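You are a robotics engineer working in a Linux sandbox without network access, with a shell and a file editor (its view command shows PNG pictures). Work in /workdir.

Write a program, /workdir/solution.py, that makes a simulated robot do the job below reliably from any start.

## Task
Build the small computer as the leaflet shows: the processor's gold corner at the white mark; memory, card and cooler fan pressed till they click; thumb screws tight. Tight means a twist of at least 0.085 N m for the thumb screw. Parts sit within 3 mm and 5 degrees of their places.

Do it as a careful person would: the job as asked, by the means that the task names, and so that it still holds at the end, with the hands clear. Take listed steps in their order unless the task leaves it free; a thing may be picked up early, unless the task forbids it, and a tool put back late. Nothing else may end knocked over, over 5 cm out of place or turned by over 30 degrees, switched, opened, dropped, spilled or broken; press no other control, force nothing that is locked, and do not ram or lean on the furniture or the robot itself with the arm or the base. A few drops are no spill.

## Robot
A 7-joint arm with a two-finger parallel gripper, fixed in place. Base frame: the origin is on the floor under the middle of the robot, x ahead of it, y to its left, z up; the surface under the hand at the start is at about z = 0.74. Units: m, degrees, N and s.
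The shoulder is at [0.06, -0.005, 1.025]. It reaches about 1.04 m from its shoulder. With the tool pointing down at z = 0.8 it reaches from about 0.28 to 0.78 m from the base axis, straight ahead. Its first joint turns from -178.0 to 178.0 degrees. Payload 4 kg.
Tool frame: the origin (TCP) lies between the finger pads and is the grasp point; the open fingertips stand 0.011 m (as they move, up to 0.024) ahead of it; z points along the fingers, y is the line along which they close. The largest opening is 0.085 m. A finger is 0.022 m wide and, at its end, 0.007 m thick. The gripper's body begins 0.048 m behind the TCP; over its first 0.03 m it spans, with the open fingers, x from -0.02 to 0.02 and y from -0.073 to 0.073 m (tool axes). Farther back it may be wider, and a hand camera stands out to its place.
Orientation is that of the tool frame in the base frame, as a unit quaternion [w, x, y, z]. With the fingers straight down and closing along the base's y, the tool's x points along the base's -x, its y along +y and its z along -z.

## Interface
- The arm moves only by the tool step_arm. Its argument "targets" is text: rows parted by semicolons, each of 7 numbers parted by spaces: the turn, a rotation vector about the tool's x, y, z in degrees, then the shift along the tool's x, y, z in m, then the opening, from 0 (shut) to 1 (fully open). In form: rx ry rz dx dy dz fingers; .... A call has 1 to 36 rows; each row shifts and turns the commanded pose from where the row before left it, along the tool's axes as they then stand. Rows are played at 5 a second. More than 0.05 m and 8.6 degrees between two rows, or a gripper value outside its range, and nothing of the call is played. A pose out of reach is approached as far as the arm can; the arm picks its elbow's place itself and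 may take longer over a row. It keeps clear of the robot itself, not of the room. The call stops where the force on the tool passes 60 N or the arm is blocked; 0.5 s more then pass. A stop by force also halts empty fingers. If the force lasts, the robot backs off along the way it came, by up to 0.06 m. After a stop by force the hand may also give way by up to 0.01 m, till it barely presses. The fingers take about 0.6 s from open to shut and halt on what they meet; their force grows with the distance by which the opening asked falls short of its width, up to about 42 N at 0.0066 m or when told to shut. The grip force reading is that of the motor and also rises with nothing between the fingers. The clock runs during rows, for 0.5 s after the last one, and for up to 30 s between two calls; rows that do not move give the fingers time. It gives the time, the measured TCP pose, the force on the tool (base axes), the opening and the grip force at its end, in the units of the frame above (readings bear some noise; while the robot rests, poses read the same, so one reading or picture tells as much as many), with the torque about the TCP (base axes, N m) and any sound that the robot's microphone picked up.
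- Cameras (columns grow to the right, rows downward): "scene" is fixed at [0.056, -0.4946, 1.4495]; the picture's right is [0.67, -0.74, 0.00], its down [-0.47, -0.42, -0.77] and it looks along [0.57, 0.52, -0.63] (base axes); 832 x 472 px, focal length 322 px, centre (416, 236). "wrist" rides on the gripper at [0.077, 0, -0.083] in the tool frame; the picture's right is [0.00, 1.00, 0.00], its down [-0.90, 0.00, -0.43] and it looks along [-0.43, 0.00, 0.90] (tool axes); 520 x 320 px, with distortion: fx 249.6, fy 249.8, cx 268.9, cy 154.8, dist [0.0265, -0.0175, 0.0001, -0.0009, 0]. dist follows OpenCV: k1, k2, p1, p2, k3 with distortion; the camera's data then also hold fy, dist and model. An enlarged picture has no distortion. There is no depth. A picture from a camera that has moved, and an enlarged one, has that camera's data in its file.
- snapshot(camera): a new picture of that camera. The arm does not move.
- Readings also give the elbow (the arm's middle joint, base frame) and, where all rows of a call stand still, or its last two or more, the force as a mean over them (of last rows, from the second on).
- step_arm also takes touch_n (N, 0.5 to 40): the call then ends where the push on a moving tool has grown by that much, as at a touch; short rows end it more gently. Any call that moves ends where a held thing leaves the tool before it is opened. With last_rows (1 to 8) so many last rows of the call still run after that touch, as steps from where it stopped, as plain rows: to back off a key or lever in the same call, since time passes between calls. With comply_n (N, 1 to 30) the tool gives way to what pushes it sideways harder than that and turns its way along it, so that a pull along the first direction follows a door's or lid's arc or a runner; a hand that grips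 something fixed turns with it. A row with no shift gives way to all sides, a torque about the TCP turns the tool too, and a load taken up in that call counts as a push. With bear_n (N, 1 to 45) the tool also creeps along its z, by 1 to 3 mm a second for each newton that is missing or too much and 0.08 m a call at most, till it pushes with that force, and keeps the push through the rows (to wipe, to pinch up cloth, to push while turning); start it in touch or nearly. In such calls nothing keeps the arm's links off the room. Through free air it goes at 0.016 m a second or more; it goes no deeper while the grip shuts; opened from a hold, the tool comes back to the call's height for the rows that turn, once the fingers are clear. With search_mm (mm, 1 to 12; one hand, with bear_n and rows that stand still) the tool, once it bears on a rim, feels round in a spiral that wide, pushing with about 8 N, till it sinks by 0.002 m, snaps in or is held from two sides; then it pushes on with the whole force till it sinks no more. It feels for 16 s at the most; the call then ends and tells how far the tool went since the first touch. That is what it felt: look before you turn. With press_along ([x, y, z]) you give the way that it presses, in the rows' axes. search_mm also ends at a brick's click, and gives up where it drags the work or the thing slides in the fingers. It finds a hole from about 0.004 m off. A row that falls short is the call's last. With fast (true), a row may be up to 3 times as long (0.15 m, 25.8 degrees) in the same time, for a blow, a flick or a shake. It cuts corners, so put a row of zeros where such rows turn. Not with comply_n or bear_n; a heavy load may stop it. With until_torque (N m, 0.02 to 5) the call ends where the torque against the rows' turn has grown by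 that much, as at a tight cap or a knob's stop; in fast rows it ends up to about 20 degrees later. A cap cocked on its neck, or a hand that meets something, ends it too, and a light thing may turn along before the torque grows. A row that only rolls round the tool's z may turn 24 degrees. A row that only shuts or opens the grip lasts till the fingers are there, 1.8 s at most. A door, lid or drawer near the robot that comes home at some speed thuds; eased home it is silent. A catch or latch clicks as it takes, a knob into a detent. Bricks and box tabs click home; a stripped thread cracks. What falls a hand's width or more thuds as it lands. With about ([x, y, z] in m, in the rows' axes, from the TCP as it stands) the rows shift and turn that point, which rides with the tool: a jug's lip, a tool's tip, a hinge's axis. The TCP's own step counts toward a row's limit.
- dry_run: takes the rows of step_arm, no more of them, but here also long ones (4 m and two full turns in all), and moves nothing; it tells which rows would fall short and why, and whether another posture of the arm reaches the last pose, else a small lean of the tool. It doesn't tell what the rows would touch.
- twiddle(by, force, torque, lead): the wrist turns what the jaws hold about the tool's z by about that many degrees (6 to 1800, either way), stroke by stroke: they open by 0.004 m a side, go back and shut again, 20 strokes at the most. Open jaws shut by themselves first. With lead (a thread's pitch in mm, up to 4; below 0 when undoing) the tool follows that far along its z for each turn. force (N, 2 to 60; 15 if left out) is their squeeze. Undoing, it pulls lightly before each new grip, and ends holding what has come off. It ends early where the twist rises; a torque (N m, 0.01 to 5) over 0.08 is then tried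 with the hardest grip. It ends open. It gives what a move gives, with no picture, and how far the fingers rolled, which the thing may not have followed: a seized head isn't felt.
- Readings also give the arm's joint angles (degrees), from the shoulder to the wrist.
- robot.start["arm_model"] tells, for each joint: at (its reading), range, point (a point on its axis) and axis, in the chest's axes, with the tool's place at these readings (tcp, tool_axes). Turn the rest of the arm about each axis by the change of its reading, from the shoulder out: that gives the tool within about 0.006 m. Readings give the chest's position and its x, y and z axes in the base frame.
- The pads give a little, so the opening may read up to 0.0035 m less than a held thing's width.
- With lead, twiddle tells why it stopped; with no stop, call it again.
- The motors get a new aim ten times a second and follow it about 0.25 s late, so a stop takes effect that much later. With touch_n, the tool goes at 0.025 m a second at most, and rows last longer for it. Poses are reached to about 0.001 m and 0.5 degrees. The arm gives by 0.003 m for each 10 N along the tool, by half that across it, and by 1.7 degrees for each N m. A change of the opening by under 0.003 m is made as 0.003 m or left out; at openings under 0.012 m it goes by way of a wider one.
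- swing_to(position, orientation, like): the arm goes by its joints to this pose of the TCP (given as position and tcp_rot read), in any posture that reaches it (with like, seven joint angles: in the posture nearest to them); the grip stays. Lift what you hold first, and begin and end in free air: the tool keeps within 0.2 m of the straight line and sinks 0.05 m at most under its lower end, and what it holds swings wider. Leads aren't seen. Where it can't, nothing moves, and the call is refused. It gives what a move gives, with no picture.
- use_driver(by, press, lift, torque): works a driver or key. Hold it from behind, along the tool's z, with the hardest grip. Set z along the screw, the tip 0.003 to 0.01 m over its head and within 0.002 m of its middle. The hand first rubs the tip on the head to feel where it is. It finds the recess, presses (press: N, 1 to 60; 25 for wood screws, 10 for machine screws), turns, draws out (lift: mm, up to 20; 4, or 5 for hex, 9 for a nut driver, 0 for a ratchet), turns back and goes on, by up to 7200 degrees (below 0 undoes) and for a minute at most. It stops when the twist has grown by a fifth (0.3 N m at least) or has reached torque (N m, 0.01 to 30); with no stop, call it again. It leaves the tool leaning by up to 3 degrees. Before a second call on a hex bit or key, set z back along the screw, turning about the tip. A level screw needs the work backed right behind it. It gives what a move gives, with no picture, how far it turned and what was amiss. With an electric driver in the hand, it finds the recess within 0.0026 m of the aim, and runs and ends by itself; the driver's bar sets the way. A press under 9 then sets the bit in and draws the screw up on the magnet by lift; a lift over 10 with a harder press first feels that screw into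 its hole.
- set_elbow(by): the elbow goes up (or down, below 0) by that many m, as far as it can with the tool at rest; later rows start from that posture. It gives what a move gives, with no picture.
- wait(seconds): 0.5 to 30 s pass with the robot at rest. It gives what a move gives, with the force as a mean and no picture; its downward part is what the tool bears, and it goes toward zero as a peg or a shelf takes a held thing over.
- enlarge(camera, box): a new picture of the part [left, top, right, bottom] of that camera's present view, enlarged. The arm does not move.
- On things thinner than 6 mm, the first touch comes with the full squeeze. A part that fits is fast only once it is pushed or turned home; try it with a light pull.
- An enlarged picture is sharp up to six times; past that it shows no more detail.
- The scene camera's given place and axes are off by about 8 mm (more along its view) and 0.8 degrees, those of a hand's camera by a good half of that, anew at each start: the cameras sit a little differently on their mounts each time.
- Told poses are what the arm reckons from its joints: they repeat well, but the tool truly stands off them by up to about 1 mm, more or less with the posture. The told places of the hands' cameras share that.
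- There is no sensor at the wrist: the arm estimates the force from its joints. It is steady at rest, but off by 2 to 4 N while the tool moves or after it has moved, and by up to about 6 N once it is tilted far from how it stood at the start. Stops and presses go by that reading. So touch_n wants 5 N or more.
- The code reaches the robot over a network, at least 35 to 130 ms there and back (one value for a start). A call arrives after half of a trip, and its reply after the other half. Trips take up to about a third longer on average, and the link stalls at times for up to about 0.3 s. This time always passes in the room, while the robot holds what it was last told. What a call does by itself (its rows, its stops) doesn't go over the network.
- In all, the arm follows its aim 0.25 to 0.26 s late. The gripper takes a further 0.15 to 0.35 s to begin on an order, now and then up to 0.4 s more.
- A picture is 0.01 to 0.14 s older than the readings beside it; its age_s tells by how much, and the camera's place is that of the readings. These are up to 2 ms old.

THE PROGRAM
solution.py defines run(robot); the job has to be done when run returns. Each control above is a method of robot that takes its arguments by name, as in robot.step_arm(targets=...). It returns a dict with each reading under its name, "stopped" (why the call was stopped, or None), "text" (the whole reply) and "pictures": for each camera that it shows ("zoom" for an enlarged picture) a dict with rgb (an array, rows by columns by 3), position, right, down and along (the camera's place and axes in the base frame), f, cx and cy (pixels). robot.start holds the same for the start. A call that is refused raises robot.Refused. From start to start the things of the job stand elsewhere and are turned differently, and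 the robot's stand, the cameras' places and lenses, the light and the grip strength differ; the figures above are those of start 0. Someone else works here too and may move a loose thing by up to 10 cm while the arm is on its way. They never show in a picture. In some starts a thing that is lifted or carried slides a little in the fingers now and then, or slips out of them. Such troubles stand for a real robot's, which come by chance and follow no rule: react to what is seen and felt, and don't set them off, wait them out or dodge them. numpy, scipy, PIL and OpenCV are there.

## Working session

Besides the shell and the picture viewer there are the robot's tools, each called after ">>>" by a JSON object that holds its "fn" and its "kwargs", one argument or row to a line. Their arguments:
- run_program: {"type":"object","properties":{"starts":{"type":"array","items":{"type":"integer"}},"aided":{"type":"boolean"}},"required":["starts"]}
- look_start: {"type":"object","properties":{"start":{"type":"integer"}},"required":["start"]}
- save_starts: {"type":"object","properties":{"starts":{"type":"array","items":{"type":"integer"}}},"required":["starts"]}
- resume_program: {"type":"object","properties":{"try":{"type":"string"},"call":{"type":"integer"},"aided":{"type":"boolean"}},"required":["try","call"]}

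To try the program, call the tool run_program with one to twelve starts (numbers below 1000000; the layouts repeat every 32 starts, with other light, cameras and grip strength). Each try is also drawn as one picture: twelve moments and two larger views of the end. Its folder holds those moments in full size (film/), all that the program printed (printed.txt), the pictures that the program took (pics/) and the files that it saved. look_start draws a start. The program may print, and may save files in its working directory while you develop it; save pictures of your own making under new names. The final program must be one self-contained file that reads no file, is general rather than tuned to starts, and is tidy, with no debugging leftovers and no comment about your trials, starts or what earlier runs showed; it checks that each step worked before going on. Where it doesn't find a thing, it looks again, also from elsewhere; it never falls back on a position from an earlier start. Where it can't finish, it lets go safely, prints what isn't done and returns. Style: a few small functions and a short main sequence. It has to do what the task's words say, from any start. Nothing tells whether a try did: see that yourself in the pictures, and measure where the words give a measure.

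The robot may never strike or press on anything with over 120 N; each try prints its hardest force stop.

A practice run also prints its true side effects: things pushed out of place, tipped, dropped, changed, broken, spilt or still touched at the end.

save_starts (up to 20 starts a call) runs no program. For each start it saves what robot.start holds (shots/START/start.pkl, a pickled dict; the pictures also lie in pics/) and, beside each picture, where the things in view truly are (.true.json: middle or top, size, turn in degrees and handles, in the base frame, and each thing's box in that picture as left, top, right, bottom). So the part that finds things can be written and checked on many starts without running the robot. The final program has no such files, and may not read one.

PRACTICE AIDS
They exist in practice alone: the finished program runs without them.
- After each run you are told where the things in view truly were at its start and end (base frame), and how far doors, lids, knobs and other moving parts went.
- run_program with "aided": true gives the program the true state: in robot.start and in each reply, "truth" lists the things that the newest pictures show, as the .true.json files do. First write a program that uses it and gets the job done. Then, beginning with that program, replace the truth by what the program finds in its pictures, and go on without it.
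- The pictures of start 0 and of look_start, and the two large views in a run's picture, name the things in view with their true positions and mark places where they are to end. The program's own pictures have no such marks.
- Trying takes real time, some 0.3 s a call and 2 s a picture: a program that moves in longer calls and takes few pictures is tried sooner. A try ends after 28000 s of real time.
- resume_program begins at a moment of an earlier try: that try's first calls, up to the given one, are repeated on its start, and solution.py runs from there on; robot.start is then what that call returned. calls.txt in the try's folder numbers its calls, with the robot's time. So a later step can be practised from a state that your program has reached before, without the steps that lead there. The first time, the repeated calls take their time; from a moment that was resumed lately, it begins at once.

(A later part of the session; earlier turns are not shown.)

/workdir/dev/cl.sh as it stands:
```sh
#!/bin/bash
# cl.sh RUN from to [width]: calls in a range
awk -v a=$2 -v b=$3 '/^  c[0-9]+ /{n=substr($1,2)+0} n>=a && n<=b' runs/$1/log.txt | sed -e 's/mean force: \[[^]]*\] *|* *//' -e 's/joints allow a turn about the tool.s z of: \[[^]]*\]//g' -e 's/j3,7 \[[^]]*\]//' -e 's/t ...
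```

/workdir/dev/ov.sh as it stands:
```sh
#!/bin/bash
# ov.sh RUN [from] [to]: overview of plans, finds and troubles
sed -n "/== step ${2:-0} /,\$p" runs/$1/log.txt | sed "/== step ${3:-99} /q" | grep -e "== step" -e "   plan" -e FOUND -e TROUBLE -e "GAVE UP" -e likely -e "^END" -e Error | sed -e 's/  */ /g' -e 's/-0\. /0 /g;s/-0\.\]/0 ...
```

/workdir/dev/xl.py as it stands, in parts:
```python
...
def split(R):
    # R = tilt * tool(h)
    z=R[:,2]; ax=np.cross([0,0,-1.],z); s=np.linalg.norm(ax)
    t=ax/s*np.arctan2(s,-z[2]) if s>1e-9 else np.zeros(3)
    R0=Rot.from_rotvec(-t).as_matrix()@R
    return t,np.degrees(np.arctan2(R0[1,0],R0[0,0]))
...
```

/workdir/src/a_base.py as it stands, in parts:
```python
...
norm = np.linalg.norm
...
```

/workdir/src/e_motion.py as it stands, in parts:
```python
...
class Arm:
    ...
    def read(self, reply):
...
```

```bash
cd /workdir && dev/ov.sh 028_start7 10 99 150 | tail -n +5 | awk '!/no way to take/' | head -50; dev/cl.sh 028_start7 318 374 190 | head -90
```

```text
 plan case hold [0 -20 46.71] [0 0 -1] lean 0 0 [42 22 0 54] cost 4 cpu 3.5
== step 11 thumb screw after call 1486 cpu 823
 plan case hold [0 0 45.96] [0 0 -1] lean 0 0 [14 9 0 26] cost 7 cpu 0.5
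TROUBLE Slippedit slipped out of the fingers call 1501
 likely 2 1.35
 FOUND 21 thumb screw [-40 -172 16] up [0 0 1] m 0.52 true off [0.9 -0.4 -0.9] tilt 0 0 yaw -48.0 111
 plan case hold [0 0 45.96] [0 0 -1] lean 0 0 [14 9 0 26] cost 7 cpu 2.8
TROUBLE Troubleit does not get tight call 1553
 likely 1 1.23
 FOUND 22 thumb screw [26 -35 6] up [-0.72 0.7 0.03] m 0.47 true off [0.5 0.4 0.7] tilt 88 88 yaw -160.0 19
 likely 1 1.25
 FOUND 23 thumb screw [26 -35 6] up [-0.8 0.59 0.03] m 0.5 true off [0.4 0.4 0.5] tilt 88 88 yaw -160.0 19
 likely 2 1.24
 FOUND 24 thumb screw [27 -35 6] up [-0.33 -0.94 0.05] m 0.48 true off [0.2 0.4 0.6] tilt 88 87 yaw -160.0 -159
 likely 2 1.22
 FOUND 25 thumb screw [26 -35 7] up [-0.8 0.59 0.04] m 0.47 true off [0.4 0.4 0.2] tilt 88 88 yaw -160.0 18
 likely 1 1.25
 FOUND 26 thumb screw [27 -35 6] up [0.94 -0.34 0.05] m 0.45 true off [0.1 0.5 0.8] tilt 88 87 yaw -160.0 -167
 likely 2 1.25
 FOUND 27 thumb screw [26 -35 7] up [0.99 -0.14 0.03] m 0.48 true off [0.6 0.4 0.3] tilt 88 88 yaw -160.0 -173
 likely 2 1.28
 FOUND 28 thumb screw [27 -35 7] up [-0.75 -0.67 0.03] m 0.44 true off [0.4 0.7 0 ] tilt 88 88 yaw -160.0 -157
 likely 2 1.27
 FOUND 29 thumb screw [27 -35 7] up [-0.73 0.69 0.05] m 0.47 true off [0.3 0.5 0.4] tilt 88 87 yaw -160.0 18
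== step 12 case fan after call 1736 cpu 1108
 plan case hold [0 0 64.95] [0 0 -1] lean 0 0 [15 20 0 27] cost 4 cpu 0.8
== step 13 drive after call 1769 cpu 1114
 plan cage hold [0 -5.37 78.16] [0 0.38 -0.92] lean 22 22 [9.4 18 0 14.4] cost 8 cpu 0.5
== step 14 drive after call 1797 cpu 1122
 plan cage hold [0 -5.55 87.16] [0 0.38 -0.92] lean 22 22 [9.4 9 0 21.4] cost 11 cpu 0.4
TROUBLE Slippedit slipped out of the fingers call 1813
 likely 2 1.71
 FOUND 30 drive [383 133 9] up [-0.93 0 -0.36] m 0.68 true off [1.7 -0.9 0.2] tilt 111 111 yaw 127.0 127
 likely 2 1.75
 FOUND 31 drive [384 133 8] up [-0.93 0 -0.36] m 0.7 true off [1.6 -0.7 0.6] tilt 111 111 yaw 127.0 127
 likely 2 1.75
 FOUND 32 drive [383 133 9] up [-0.93 0 -0.36] m 0.72 true off [1.8 -0.9 0.1] tilt 111 111 yaw 127.0 128
 likely 2 1.75
 FOUND 33 drive [383 133 9] up [-0.93 0 -0.37] m 0.65 true off [1.6 -1  0.1] tilt 111 111 yaw 127.0 127
 likely 2 1.74
 FOUND 34 drive [383 133 9] up [-0.93 0 -0.36] m 0.66 true off [1.6 -1.1 0.2] tilt 111 111 yaw 127.0 127
 likely 2 1.76
 FOUND 35 drive [383 133 9] up [-0.93 0 -0.36] m 0.68 true off [1.6 -0.9 0.4] tilt 111 111 yaw 127.0 127
 likely 2 1.75
 FOUND 36 drive [383 133 8] up [-0.93 0 -0.36] m 0.71 true off [1.5 -1  0.6] tilt 111 111 yaw 127.0 127
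 likely 2 1.76
 FOUND 37 drive [383 133 8] up [-0.93 0 -0.36] m 0.71 true off [1.6 -0.9 0.5] tilt 111 111 yaw 127.0 127
 likely 2 1.75
 FOUND 38 drive [383 133 9] up [-0.93 0 -0.36] m 0.69 true off [1.6 -1  0.4] tilt 111 111 yaw 127.0 127
END real 4856 cpu 1403
 c319 885s go<travel<inspect 26 [ 691.3 193.9 1045.9] F [-1.3 1.7 0.6] w 85.3 g 0.0 
 fit#114 inspect d [-0.29 -0.14 0 0. 0. -0.11] m 0.73
 fit#115 inspect d [ 0.3 0.14 0 0 0 -0.1 ] m 0.83
 colour_errors [0.85 0.09]
 plan mainboard hold [ 0. 0. 41.95] [ 0. 0 -1.] lean 0 0 [ 5. 14. 0. 17.] cost 5
 c321 891s go<travel<approach 20 [590. 61.8 845. ] F [-1.9 0.0 0.9] w 36.9 g 0.1 
 fit#116 approach d [-0.51 0.39 -0.34 0. 0 -0.02] m 0.83
 c323 893s go<move<approach 3 [589.3 62.9 820.9] F [-1.9 0.3 0.2] w 16.9 g 0.1 
 c324 895s go<take 10 t8 [589.7 62.4 791.5] F [-2.2 0.6 2.2] w 16.9 g 0.1 
 c325 896s go<move<align 3 [589.9 62.8 786.4] F [-1.7 1.1 1.1] w 16.9 g 0.0 
 c326 898s go<move<align 3 [589. 62.6 786.7] F [-1.4 1.2 1.3] w 16.9 g 0.1 
 c327 899s go<move<align 3 [590. 62.7 786.6] F [-2.0 0.9 0.6] w 16.9 g 0.1 
 c328 900s go<move<align 3 [588.8 62.6 786.8] F [-1.4 0.7 0.8] w 16.9 g 0.1 
 c329 901s go<move<align 3 [590. 61.9 785.7] F [-1.9 -0.2 1.5] w 16.9 g 0.1 
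 c330 902s go<move<align 3 [590. 62.8 787. ] F [-1.6 0.1 0.7] w 16.9 g 0.1 
 c331 904s go<move<align 3 [589.2 62.3 786.6] F [-0.9 0.0 0.7] w 16.9 g 0.0 
felt [-0.02 0.37 0.01 0.02 -0.26 0.03]
 c332 905s grip<take 3 [589.2 62.4 786.5] F [-0.9 0.0 0.6] w 4.7 g 40.4 
 c333 907s shift<take 8 [589.5 61.9 811.9] F [-1.4 0.4 -1.2] w 4.7 g 39.8 
 c334 912s go<travel<insert 21 [438.2 395.7 832.5] F [-1.0 -0.2 0.5] w 4.7 g 40.0 
 fit#117 measure_held d [-0.08 -0.95 0.01 -1.6 0. -0.04] m 0.74
 fit#118 measure_held d [ 1.26 -0.77 4.08 -0.95 0. -0.17] m 0.59
 fit#119 measure_held d [ 3.79 -0.57 9.41 -0.05 -4.64 -0.37] m 0.74
held [-0.07 -0.31 0 -1.6 0. -0.03] 0.74
 fit#120 measure_host d [-1.07 0.62 0.24 0 0. -0.1 ] m 0.74
 c339 916s go<move<align 4 [438.4 396.4 815.4] F [-1.0 0.6 0.3] w 4.7 g 39.5 
 c340 917s go<move<align 3 [439.6 396.1 815.1] F [-1.1 0.0 0.4] w 4.7 g 39.9 
 c341 919s go<move<align 3 [438.4 397.1 816.2] F [-1.5 -0.2 -0.1] w 4.7 g 39.5 
 c342 920s go<move<align 3 [438.5 396.4 815.8] F [-2.4 0.3 -0.2] w 4.7 g 40.4 
 c343 921s go<move<align 3 [438.5 396.3 815.8] F [-2.4 0.4 0.5] w 4.7 g 39.3 
 c344 922s go<move<align 3 [438.6 396.2 815.6] F [-1.7 1.1 0.8] w 4.7 g 40.2 
 c345 923s go<move<align 3 [438.6 396.2 815.5] F [-1.1 1.0 0.8] w 4.7 g 39.4 
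 c346 926s shift<lower<insert 16 t7 [439.4 397.6 807. ] F [-1.0 1.3 1.6] w 4.7 g 39.8 STOP stopped in row 12: TOUCH
depth [-0.27 1.29 5.26 0.02 0.04 0.09]
 c347 928s shift<press<lower 5 [439.2 396.7 807.1] F [-0.6 1.6 3.6] w 4.7 g 39.7 
 p [ 0.58 -0.2 5.36] [0.84 0.09 2.65]
 c348 929s shift<press<lower 5 [439.1 396.7 807.1] F [-1.2 1.4 8.1] w 4.7 g 39.4 
 p [ 0.62 -0.17 5.36] [0.26 0.36 7.32]
 c349 931s shift<press<lower 5 [439. 396.6 807.1] F [-1.1 0.6 12.8] w 4.7 g 39.9 
 p [ 0.56 -0.14 5.36] [-0.26 -0.42 12. ]
 c350 933s shift<press<lower 6 [439. 396.6 807.1] F [-2.6 -1.2 19.6] w 4.7 g 40.6 
 p [ 0.67 -0.19 5.37] [-2.56 -0.5 18.68]
 c351 934s shift<press<lower 6 [438.9 396.5 807. ] F [-3.3 -1.9 27.8] w 4.7 g 39.9 
 p [ 0.71 -0.2 5.27] [-3.6 -0.39 26.93]
 c352 936s shift<press<lower 4 [438.8 396.4 807. ] F [-2.8 -1.3 30.7] w 4.7 g 40.3 
 p [ 0.73 -0.14 5.27] [-2.77 -0.4 29.86]
 c353 938s shift<press<lower 7 [439.2 396.8 807.1] F [-0.6 2.4 1.7] w 4.7 g 40.1 
then [ 0.15 0.58 5.36 0.02 0.04 -0.02]
 c354 939s grip<release 3 [438.9 396.4 806.8] F [-1.4 0.9 0.3] w 12.7 g 0.0 
 c355 941s go<release 7 [438.3 395.9 831.8] F [-2.0 0.2 -1.1] w 12.7 g 0.0 
 c356 945s go<move<press_from_above 17 [439.1 396.9 845.3] F [-2.7 0.7 -0.4] w 0.0 g 34.5 
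 c357 946s go<move<align 4 [439.1 396.4 823.8] F [-1.7 1.0 2.0] w 0.0 g 33.9 
 c358 948s go<move<align 3 [439. 396.6 823.4] F [-2.5 0.9 1.1] w 0.0 g 34.1 
 c359 949s go<move<align 3 [438.9 396.6 823.5] F [-3.2 0.9 1.0] w 0.0 g 34.5 
 c360 950s go<move<align 3 [438.8 396.7 823.6] F [-2.9 0.7 0.5] w 0.0 g 34.5 
 c361 953s shift<press_from_above 13 t6 [437.9 397. 812.1] F [-1.6 0.4 3.0] w 0.0 g 33.9 
top [-0.42 -0.83 3.48 -0.04 0.11 -0.21]
 c362 955s shift<press<press_from_above 5 [438.4 396.4 808.9] F [-1.4 1.1 2.9] w 0.0 g 34.2 
 p [-0.45 0.05 -6.68] [ 1.19 -0.96 2.8 ]
 c363 956s shift<press<press_from_above 4 [438.4 396.4 808.9] F [-1.4 1.1 3.3] w 0.0 g 34.3 
top [-0.5 -0.06 6.68 -0.04 0.11 -0.21] False
 c364 958s shift<press_from_above 7 [438.6 396.8 834.3] F [-2.5 0.1 0.2] w 0.0 g 34.9 
 c365 959s go<move<align 3 [438.7 396. 823.4] F [-2.0 0.5 0.8] w 0.0 g 33.9 
 c366 960s go<move<align 3 [438.7 397.1 823.2] F [-1.5 0.2 0.4] w 0.0 g 33.9 
 c367 962s go<move<align 3 [438.6 397.1 823.3] F [-1.7 0.6 0.6] w 0.0 g 34.2 
 c368 963s go<move<align 3 [439. 396.2 823.8] F [-1.3 0.6 -0.5] w 0.0 g 34.4 
 c369 964s go<move<align 3 [439. 396.1 823.8] F [-1.6 0.9 -0.4] w 0.0 g 34.3 
 c370 965s go<move<align 3 [439. 397. 823.6] F [-0.9 0.6 -0.2] w 0.0 g 34.8 
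 c371 966s go<move<align 3 [438.8 397.3 822.9] F [-0.8 1.5 -0.7] w 0.0 g 34.8 
 c372 969s shift<press_from_above 13 t6 [439. 397.1 811.5] F [-1.6 1.2 1.5] w 0.0 g 34.6 
top [ 0.42 -0.12 4.08 0.24 -0.27 0.3 ]
 c373 971s shift<press<press_from_above 4 [439. 397.1 811.6] F [-1.5 1.2 1.5] w 0.0 g 34.5 
top [ 0.42 -0.12 3.98 0.24 -0.27 0.3 ] False
 c374 973s shift<press_from_above 7 [438.8 396.9 837. ] F [-0.3 1.3 -1.4] w 0.0 g 35.4 
TROUBLE Trouble('it does not click') call 374
```

```bash
cd /workdir && cat > dev/dp.py <<'E'
import sys,re,glob,numpy as np
name=sys.argv[1]; 
for f in sorted(sum([glob.glob(f'/workdir/runs/{r}_*/log.txt') for r in sys.argv[2:]],[])):
    for blk in open(f).read().split('== step ')[1:]:
        if name not in blk.split('\n')[0]: continue
        o=[]
        for l in blk.split('\n'):
            m=re.match(r'(depth|then|searched|held|top) \[([^\]]*)\](.*)',l)
            if m:
                v=np.array(m[2].split(),float)
                o.append('h(%.1f %.1f %.1f|%.1f %.1f %.1f)'%tuple(v) if m[1]=='held' else m[1][:2]+'(%.1f %.1f %.1f)'%tuple(v[:3]))
            if 'snap' in l or 'click' in l: o.append('*')
            if 'TROUBLE' in l: o.append('T')
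        print(f.split('/')[-2][:3],f.split('start')[1][:-8],blk[:2],' '.join(o)[:int(__import__('os').environ.get('W',170))].replace('-0.0','0').replace('0.0','0'))
E
python dev/dp.py memory 025 028
```

```text
025 10 7  h(0.1 -0.1 0|0.4 0 -0.1) de(0.1 1.2 9.2) th(0.1 0.5 4.9) to(1.0 -0.4 -4.3) * to(-1.4 0.8 0.8)
025 10 8  T
025 11 7  h(-0.4 0 -1.9|-0.1 0 0) de(-0.1 0.3 9.4) * th(-0.2 -0.2 -0.9)
025 11 8  h(-0.5 0.1 0|0.1 0 0.1) de(-0.1 0.6 8.8) th(0 0.2 4.4) to(0.8 -0.7 -4.3) * to(-0.9 0.3 1.4)
025 12 7  h(0.3 0 -2.6|0.2 0 0) de(-0.1 0.4 9.1) * th(-0.2 0.1 -0.5)
025 12 8  h(0.2 0 0|0 0 0) de(-0.5 0.8 9.2) th(-0.1 0.2 4.5) to(0.3 -0.3 -4.9) * to(-0.5 -0.1 0.8)
025 13 7  h(0.3 0 0|-0.2 0 0.1) de(-0.1 0.9 9.6) * th(0.1 0.1 0)
025 13 8  h(0.3 0.1 0|0.3 0 0.1) de(0.6 0.3 9.8) th(0.2 -0.1 4.8) to(0.2 -0.1 -4.0) * to(0.4 0 0.9)
025 3 7  h(0.1 0.1 0|-0.2 0 0.1) de(0.3 1.1 9.3) th(0.5 0.8 4.7) to(0.9 0.3 -4.0) * to(-0.8 -0.1 1.0)
025 3 8  h(0.1 0 -4.4|0.1 0 0) de(0.7 0.9 8.7) * th(0.2 0.2 -1.4)
025 4 7  h(-0.1 0 0|-0.3 0 0.1) de(0 0.5 9.3) th(0 0.2 5.1) to(0.5 0.2 -5.1) * to(0 0.3 0.5)
025 4 8  h(0.1 -0.1 0|0.1 0 0.1) de(0 1.5 9.3) * th(0 0 -0.1)
025 6 7  h(-0.6 0 0|-0.1 0 -0.2) de(-1.1 0.6 9.7) * th(-1.0 0 -0.2)
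025 6 8  h(-1.0 0.1 0|-0.1 0 -0.1) de(-0.9 0.6 9.5) * th(-1.2 0.1 -0.4)
025 7 7  h(0.4 -0.1 0|-0.5 0 0) de(0.2 0.6 9.0) th(0.1 0.6 4.8) to(0.9 0.6 -4.3) * to(-0.8 -0.1 0.9)
025 7 8  h(0.1 -0.1 0|0 0 0) de(-0.1 0.7 9.3) th(0.1 0.8 4.8) to(0.1 -0.6 -4.2) * to(-0.2 -0.3 1.1)
028 0 7  h(0 -0.2 0|-1.1 0 0.1) de(0.1 0 9.1) th(-0.1 0.2 4.8) to(0.6 0.2 -4.2) * to(-1.2 0.4 0.8)
028 0 8  h(-0.3 0 0|0.7 0 0.1) de(0.3 1.4 9.2) th(0.2 0.6 4.9) to(0.5 -0.1 -4.5) * to(-0.9 0.6 0.8)
028 1 7  h(0 -0.2 0|-1.2 0 -0.1) de(-0.6 0.8 9.0) th(-0.1 0.3 4.7) to(0.5 0.4 -4.4) * to(-1.4 0.3 0.6)
028 1 8  h(0.2 -0.1 0|0.3 0 -0.1) de(-0.1 0.7 9.2) * th(-0.1 0.1 -0.4)
028 10 7  h(-0.3 0.1 0|0.3 0 0) de(0.1 0.8 9.1) th(-0.2 0.2 4.9) to(1.4 -0.1 -4.4) * to(-1.2 0.3 0.8)
028 10 8  h(0 0 0|-0.1 0 0) de(-0.1 0.6 9.4) th(0.1 0.8 5.0) to(1.0 0 -4.5) * to(-1.3 0.5 0.8)
028 12 7  h(-0.2 0.2 0|-0.1 0 0.3) de(0.3 0.6 9.2) * th(-0.1 0.1 -0.6)
028 12 8  h(0 0.2 0|-0.3 0 0.3) de(0.1 0.3 8.5) th(-0.1 0.2 4.0) to(0.5 -0.1 -4.7) * to(-1.0 -0.1 0.9)
028 2 7  h(0.4 -0.1 0|0.2 0 -0.2) de(0 0.6 9.1) th(-0.2 0.6 4.9) to(1.1 0.1 -4.2) * to(-0.8 -0.1 0.8)
028 2 8  h(0.3 0 0|-0.1 0 0) de(0.2 0.5 9.4) th(0 0.4 4.4) to(0.7 -0.4 -5.1) * to(-1.0 -1.0 0.7)
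028 4 7  h(0.1 -0.1 0|0 0 0) de(0.3 0.3 9.3) th(-0.1 0.9 5.3) to(0.6 0.1 -4.9) * to(-2.3 0.2 0.4)
028 4 8  h(0.2 -0.1 0|0.1 0 0) de(-0.1 0.8 9.0) th(0.3 0.3 5.0) to(0.5 0.2 -4.9) * to(-0.9 0 0.3)
028 7 7  h(-0.1 -0.3 0|-1.6 0 0) de(-0.3 1.3 5.3) th(0.1 0.6 5.4) to(-0.4 -0.8 3.5) to(-0.5 -0.1 6.7) to(0.4 -0.1 4.1) to(0.4 -0.1 4.0) * T T T T T T T T T T
028 7 8  h(0.2 -0.1 0|0.2 0 -0.1) de(0.3 0.8 10.5) th(-0.6 -0.9 10.5) h(0.1 -0.1 0|0.4 0 -0.1) de(0.5 0 10.3) th(-1.0 -0.3 10.2) h(0.1 -0.1 0|0.3 0 -0.1) de(0.1 
028 9 7  h(0.1 0 0|0.5 0 -0.1) de(0.2 1.1 9.9) th(0.3 0.6 5.5) to(0.6 0.5 -4.4) * to(-1.1 0.8 0.5)
028 9 8  T T T T h(0.4 0.1 1.6|-0.6 -14.9 1.1) de(-4.8 -0.1 0.5) h(0 0 0|0 0 -0.3) de(-4.9 -0.5 0.2) h(0.1 0 0|-0.1 0 0.4) de(-5.0 0.6 -0.1) h(-0.1 0 0|-
```

```bash
cd /workdir && cat > dev/dr.py <<'E'
import sys,re,glob,numpy as np,collections
D=collections.defaultdict(list); A=[]
for f in sorted(sum([glob.glob(f'/workdir/runs/{r}_*/log.txt') for r in sys.argv[1:]],[])):
    for blk in open(f).read().split('== step ')[1:]:
        name=' '.join(blk.split(' after')[0].split()[1:]); last=None; n=0
        for l in blk.split('\n'):
            m=re.match(r'  c\d+ \d+s (\S+) \d+ (?:\{[^}]*\})? ?\[([^\]]*)\] F \[([^\]]*)\]',l)
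            if not m: continue
            p=np.array(m[2].split(),float); F=np.array(m[3].replace(',',' ').split(),float)
            if m[1].startswith('shift<lower') and n==0:
                n=1; r=(p[:2]-[60,0]); r/=np.linalg.norm(r); d=p-last; D[name].append((d[:2]@r,d[:2]@[-r[1],r[0]],d[2],F[2]))
            last=p
for k,v in D.items(): v=np.array(v); print('%-12s'%k,len(v),'mean',v.mean(0).round(2),'sd',v.std(0).round(2),'max',abs(v[:,:2]).max(0).round(1))
E
python dev/dr.py 024 025 028
```

```text
mainboard    16 mean [ 0.15  0.13 -9.61 -1.08] sd [0.48 0.36 2.04 2.21] max [1.  0.7]
thumb screw  47 mean [-0.42 -0.25 -7.19  0.48] sd [0.32 0.44 0.85 1.42] max [1.1 1.6]
processor    15 mean [ 0.29 -0.19 -6.18  2.91] sd [0.23 0.39 1.27 2.42] max [0.8 0.8]
heatsink     16 mean [ 3.400e-01 -1.000e-02 -1.726e+01  1.960e+00] sd [0.24 0.3  0.73 2.89] max [0.7 0.5]
cooler fan   15 mean [ 0.3  -0.07 -7.85  2.45] sd [0.32 0.22 0.58 2.17] max [1.  0.5]
card         16 mean [ 0.34  0.01 -7.46  2.34] sd [0.41 0.33 2.56 2.91] max [1.2 0.7]
memory       31 mean [ 0.62 -0.13 -4.82  1.55] sd [0.42 0.41 0.78 1.41] max [1.7 0.9]
power unit   16 mean [  0.15  -0.18 -13.03  -3.3 ] sd [0.33 0.28 4.84 1.89] max [0.7 0.6]
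cage         16 mean [ 0.3  -0.14 -9.89  1.27] sd [0.44 0.32 3.88 2.18] max [1.3 0.8]
case fan     16 mean [ 1.600e-01 -1.000e-02 -2.542e+01  1.780e+00] sd [0.42 0.49 8.08 2.11] max [0.7 1.1]
drive        28 mean [ 3.000e-02  1.200e-01 -3.859e+01 -5.000e-02] sd [ 0.56  0.42 12.01  1.4 ] max [1.3 1.1]
```

```bash
cd /workdir && grep -n "STOP" runs/028_start{7,10,12}/log.txt | grep -v -e TOUCH -e "left the tool" -e "torque asked" | sed -e 's/j3,7 \[[^]]*\]//' -e 's/  */ /g' | cut -c1-330 | head -20; ls runs/028_start7 | head -5
```

```text
runs/028_start7/log.txt:100: c67 115s shift<lower<insert 14 {'touch_n': 7} [428.3 447.4 786.6] F [-1.7, 1.3, -1.3] M [-0.21, -0.15, 0.06] w 23.9 g 42.9 STOP stopped in row 12: the force on the tool changed by as much as was asked; the commanded pose now lies on the row's line, as far along as the tool got joints allow a turn abo
runs/028_start7/log.txt:135: c96 159s shift<lower<insert 15 {'touch_n': 7} [353.1 426.5 800.1] F [-1.8, -0.2, -0.2] M [0.02, -0.2, 0.15] w 14.0 g 43.4 STOP stopped in row 12: the force on the tool changed by as much as was asked; the commanded pose now lies on the row's line, as far along as the tool got joints allow a turn abou
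runs/028_start7/log.txt:174: c129 380s shift<lower<insert 15 {'touch_n': 7} [547.4 403.3 800.9] F [-3.4, 0.4, -0.7] M [-0.19, -0.51, 0.07] w 14.0 g 42.6 STOP stopped in row 7: the force on the tool changed by as much as was asked; the commanded pose now lies on the row's line, as far along as the tool got joints allow a turn abo
runs/028_start7/log.txt:201: c149 587s shift<take<move_part 12 {'touch_n': 5} [266.3 325.4 777.9] F [-1.2, 0.2, 2.8] M [0.01, -0.22, 0.05] w 34.1 g 0.1 STOP stopped in row 9: the force on the tool changed by as much as was asked; the commanded pose now lies on the row's line, as far along as the tool got joints allow a turn abou
runs/028_start7/log.txt:218: c164 609s shift<lower<insert 11 {'touch_n': 7} [484. 430.7 786.5] F [-1.7, -0.9, 2.6] M [0.18, -0.48, 0.03] w 30.4 g 19.8 STOP stopped in row 10: the force on the tool changed by as much as was asked; the commanded pose now lies on the row's line, as far along as the tool got joints allow a turn abou
runs/028_start7/log.txt:288: c222 705s shift<lower<insert 12 {'touch_n': 7} [483.9 431.4 820.1] F [-2.2, -0.5, 4.1] M [-0.03, -0.45, 0.02] w 49.9 g 42.9 STOP stopped in row 11: the force on the tool changed by as much as was asked; the commanded pose now lies on the row's line, as far along as the tool got joints allow a turn ab
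runs/028_start7/log.txt:392: c305 861s shift<press_from_above<build_in 13 {'touch_n': 6} [440. 502.2 833.8] F [-2.5, 1.3, 2.2] M [-0.25, -0.38, 0.02] w 0.0 g 34.2 STOP stopped in row 10: the force on the tool changed by as much as was asked; the commanded pose now lies on the row's line, as far along as the tool got joints allow
runs/028_start7/log.txt:447: c346 926s shift<lower<insert 16 {'touch_n': 7} [439.4 397.6 807. ] F [-1.0, 1.3, 1.6] M [-0.21, -0.32, -0.02] w 4.7 g 39.8 STOP stopped in row 12: the force on the tool changed by as much as was asked; the commanded pose now lies on the row's line, as far along as the tool got joints allow a turn abo
runs/028_start7/log.txt:679: c584 1656s shift<lower<insert 16 {'touch_n': 7} [424.2 381.9 812.1] F [-0.9, 1.7, 0.7] M [-0.24, -0.29, 0.05] w 4.7 g 40.2 STOP stopped in row 8: the force on the tool changed by as much as was asked; the commanded pose now lies on the row's line, as far along as the tool got joints allow a turn abou
runs/028_start7/log.txt:707: c603 1682s shift<lower<insert 16 {'touch_n': 7} [423.9 380.9 811.9] F [-1.1, 0.4, 0.1] M [-0.1, -0.18, 0.07] w 4.7 g 40.1 STOP stopped in row 7: the force on the tool changed by as much as was asked; the commanded pose now lies on the row's line, as far along as the tool got joints allow a turn about
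runs/028_start7/log.txt:730: c618 1703s shift<lower<insert 16 {'touch_n': 7} [423.6 381.3 811.7] F [-2.5, 1.1, 1.5] M [-0.11, -0.26, 0.11] w 4.7 g 39.6 STOP stopped in row 8: the force on the tool changed by as much as was asked; the commanded pose now lies on the row's line, as far along as the tool got joints allow a turn abou
runs/028_start7/log.txt:760: c639 1731s shift<lower<insert 16 {'touch_n': 7} [424.4 381.2 811.6] F [-1.6, 1.2, 1.4] M [-0.19, -0.22, 0.04] w 4.7 g 39.7 STOP stopped in row 8: the force on the tool changed by as much as was asked; the commanded pose now lies on the row's line, as far along as the tool got joints allow a turn abou
runs/028_start7/log.txt:790: c660 1759s shift<lower<insert 16 {'touch_n': 7} [424.2 382.8 811.5] F [-2.9, 0.5, 1.2] M [-0.19, -0.41, 0.11] w 4.7 g 39.4 STOP stopped in row 9: the force on the tool changed by as much as was asked; the commanded pose now lies on the row's line, as far along as the tool got joints allow a turn abou
runs/028_start7/log.txt:822: c682 1788s shift<lower<insert 17 {'touch_n': 7} [422.2 381.7 811. ] F [-2.8, 0.6, -1.1] M [-0.14, -0.4, 0.11] w 4.7 g 40.5 STOP stopped in row 8: the force on the tool changed by as much as was asked; the commanded pose now lies on the row's line, as far along as the tool got joints allow a turn abou
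runs/028_start7/log.txt:846: c697 1809s shift<lower<insert 16 {'touch_n': 7} [425.8 379.7 811.2] F [-1.5, 2.1, 1.2] M [-0.24, -0.15, 0.12] w 4.7 g 39.6 STOP stopped in row 9: the force on the tool changed by as much as was asked; the commanded pose now lies on the row's line, as far along as the tool got joints allow a turn abou
runs/028_start7/log.txt:877: c719 1842s shift<lower<insert 14 {'touch_n': 7} [588.8 63.3 793.7] F [-2.2, -0.7, -0.9] M [0.1, -0.28, 0.11] w 4.7 g 38.8 STOP stopped in row 9: the force on the tool changed by as much as was asked; the commanded pose now lies on the row's line, as far along as the tool got joints allow a turn about
runs/028_start7/log.txt:938: c777 1946s shift<lower<insert 16 {'touch_n': 7} [423.4 382. 812.4] F [-0.9, 0.9, 0.3] M [-0.08, -0.09, 0.06] w 4.7 g 39.9 STOP stopped in row 7: the force on the tool changed by as much as was asked; the commanded pose now lies on the row's line, as far along as the tool got joints allow a turn about
runs/028_start7/log.txt:960: c792 1982s shift<lower<insert 16 {'touch_n': 7} [424.1 381.4 811.4] F [-1.4, 1.2, 1.8] M [-0.18, -0.13, 0.03] w 4.7 g 40.2 STOP stopped in row 8: the force on the tool changed by as much as was asked; the commanded pose now lies on the row's line, as far along as the tool got joints allow a turn abou
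runs/028_start7/log.txt:990: c813 2010s shift<lower<insert 16 {'touch_n': 7} [423.6 382.5 811.2] F [-2.4, 0.9, -0.8] M [-0.18, -0.3, -0.01] w 4.7 g 39.8 STOP stopped in row 10: the force on the tool changed by as much as was asked; the commanded pose now lies on the row's line, as far along as the tool got joints allow a turn ab
runs/028_start7/log.txt:1018: c832 2036s shift<lower<insert 16 {'touch_n': 7} [423.5 380. 810.7] F [-2.4, 0.9, 1.4] M [0.01, -0.34, 0.17] w 4.7 g 39.6 STOP stopped in row 8: the force on the tool changed by as much as was asked; the commanded pose now lies on the row's line, as far along as the tool got joints allow a turn about
calls.txt
film
film.png
find01.pkl
find02.pkl
```

```bash
cd /workdir && cat > dev/fs.sh <<'E'
#!/bin/bash
# fs.sh RUNPREFIX: unusual stops
for f in runs/$1*/log.txt; do grep "STOP" $f | grep -v -e "as much as was asked" -e "left the tool" -e "torque asked" | sed -e 's/j3,7 \[[^]]*\]//' -e 's/M \[[^]]*\]//' -e 's/joints allow.*//' -e 's/  */ /g' -e "s|^|$(echo $f | sed 's/.*start//;s/.log.txt//')|" | cut -c1-${2:-230}; done
E
chmod +x dev/fs.sh; dev/fs.sh 028 | head
```

```text
1 c448 1086s lower<insert<insert 4 {'bear_n': 10, 'search_mm': 3} [446.5 382. 802.7] F [0.2, -0.1, 1.5] w 41.9 g 42.7 STOP stopped in row 4: it sank and bears again, or is held from two sides; the commanded pose is now the measure
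1 c484 1150s lower<insert<insert 4 {'bear_n': 10, 'search_mm': 3} [406.6 341.3 802.3] F [-1.9, 2.0, 2.0] w 14.0 g 42.7 STOP stopped in row 4: it sank and bears again, or is held from two sides; the commanded pose is now the measur
10 c449 1094s shift<press<press_from_above 6 [353.9 520.5 814.8] F [-0.1, -1.1, 4.5] w 0.0 g 34.1 STOP stopped in row 5: the force on the tool passed its limit at 82 N (the readings are from after the stop); the commanded pose is 
12 c203 720s lower<insert<insert 4 {'bear_n': 10, 'search_mm': 3} [415.2 498.8 786.8] F [1.2, 1.2, 1.5] w 30.3 g 20.4 STOP stopped in row 4: it sank and bears again, or is held from two sides; the commanded pose is now the measure
12 c218 746s lower<insert<insert 4 {'bear_n': 10, 'search_mm': 3} [415.4 500.4 787.2] F [-0.7, 0.7, -0.1] w 30.3 g 21.0 STOP stopped in row 4: it sank and bears again, or is held from two sides; the commanded pose is now the measu
12 c233 772s lower<insert<insert 4 {'bear_n': 10, 'search_mm': 3} [415.3 499.4 787. ] F [-0.6, -0.2, 1.0] w 30.3 g 21.1 STOP stopped in row 4: it sank and bears again, or is held from two sides; the commanded pose is now the measu
12 c245 796s lower<insert<insert 4 {'bear_n': 10, 'search_mm': 3} [414.5 499.9 786.9] F [-0.6, 0.1, -0.7] w 30.3 g 21.0 STOP stopped in row 4: it sank and bears again, or is held from two sides; the commanded pose is now the measu
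12 c469 1168s shift<press<press_from_above 6 [352.6 450.6 814.7] F [-0.8, 0.8, 1.1] w 0.0 g 28.4 STOP stopped in row 4: the force on the tool passed its limit at 60 N (the readings are from after the stop); the commanded pose is n
12 c539 1282s lower<insert<insert 4 {'bear_n': 10, 'search_mm': 3} [482. 417.7 802.9] F [-0.3, 0.0, 0.3] w 42.2 g 36.4 STOP stopped in row 4: it sank and bears again, or is held from two sides; the commanded pose is now the measur
12 c678 1685s lower<insert<insert 4 {'bear_n': 10, 'search_mm': 3} [504.8 424.3 844. ] F [-0.3, -0.1, 0.5] w 9.6 g 36.1 STOP stopped in row 4: it sank and bears again, or is held from two sides; the commanded pose is now the measu
```

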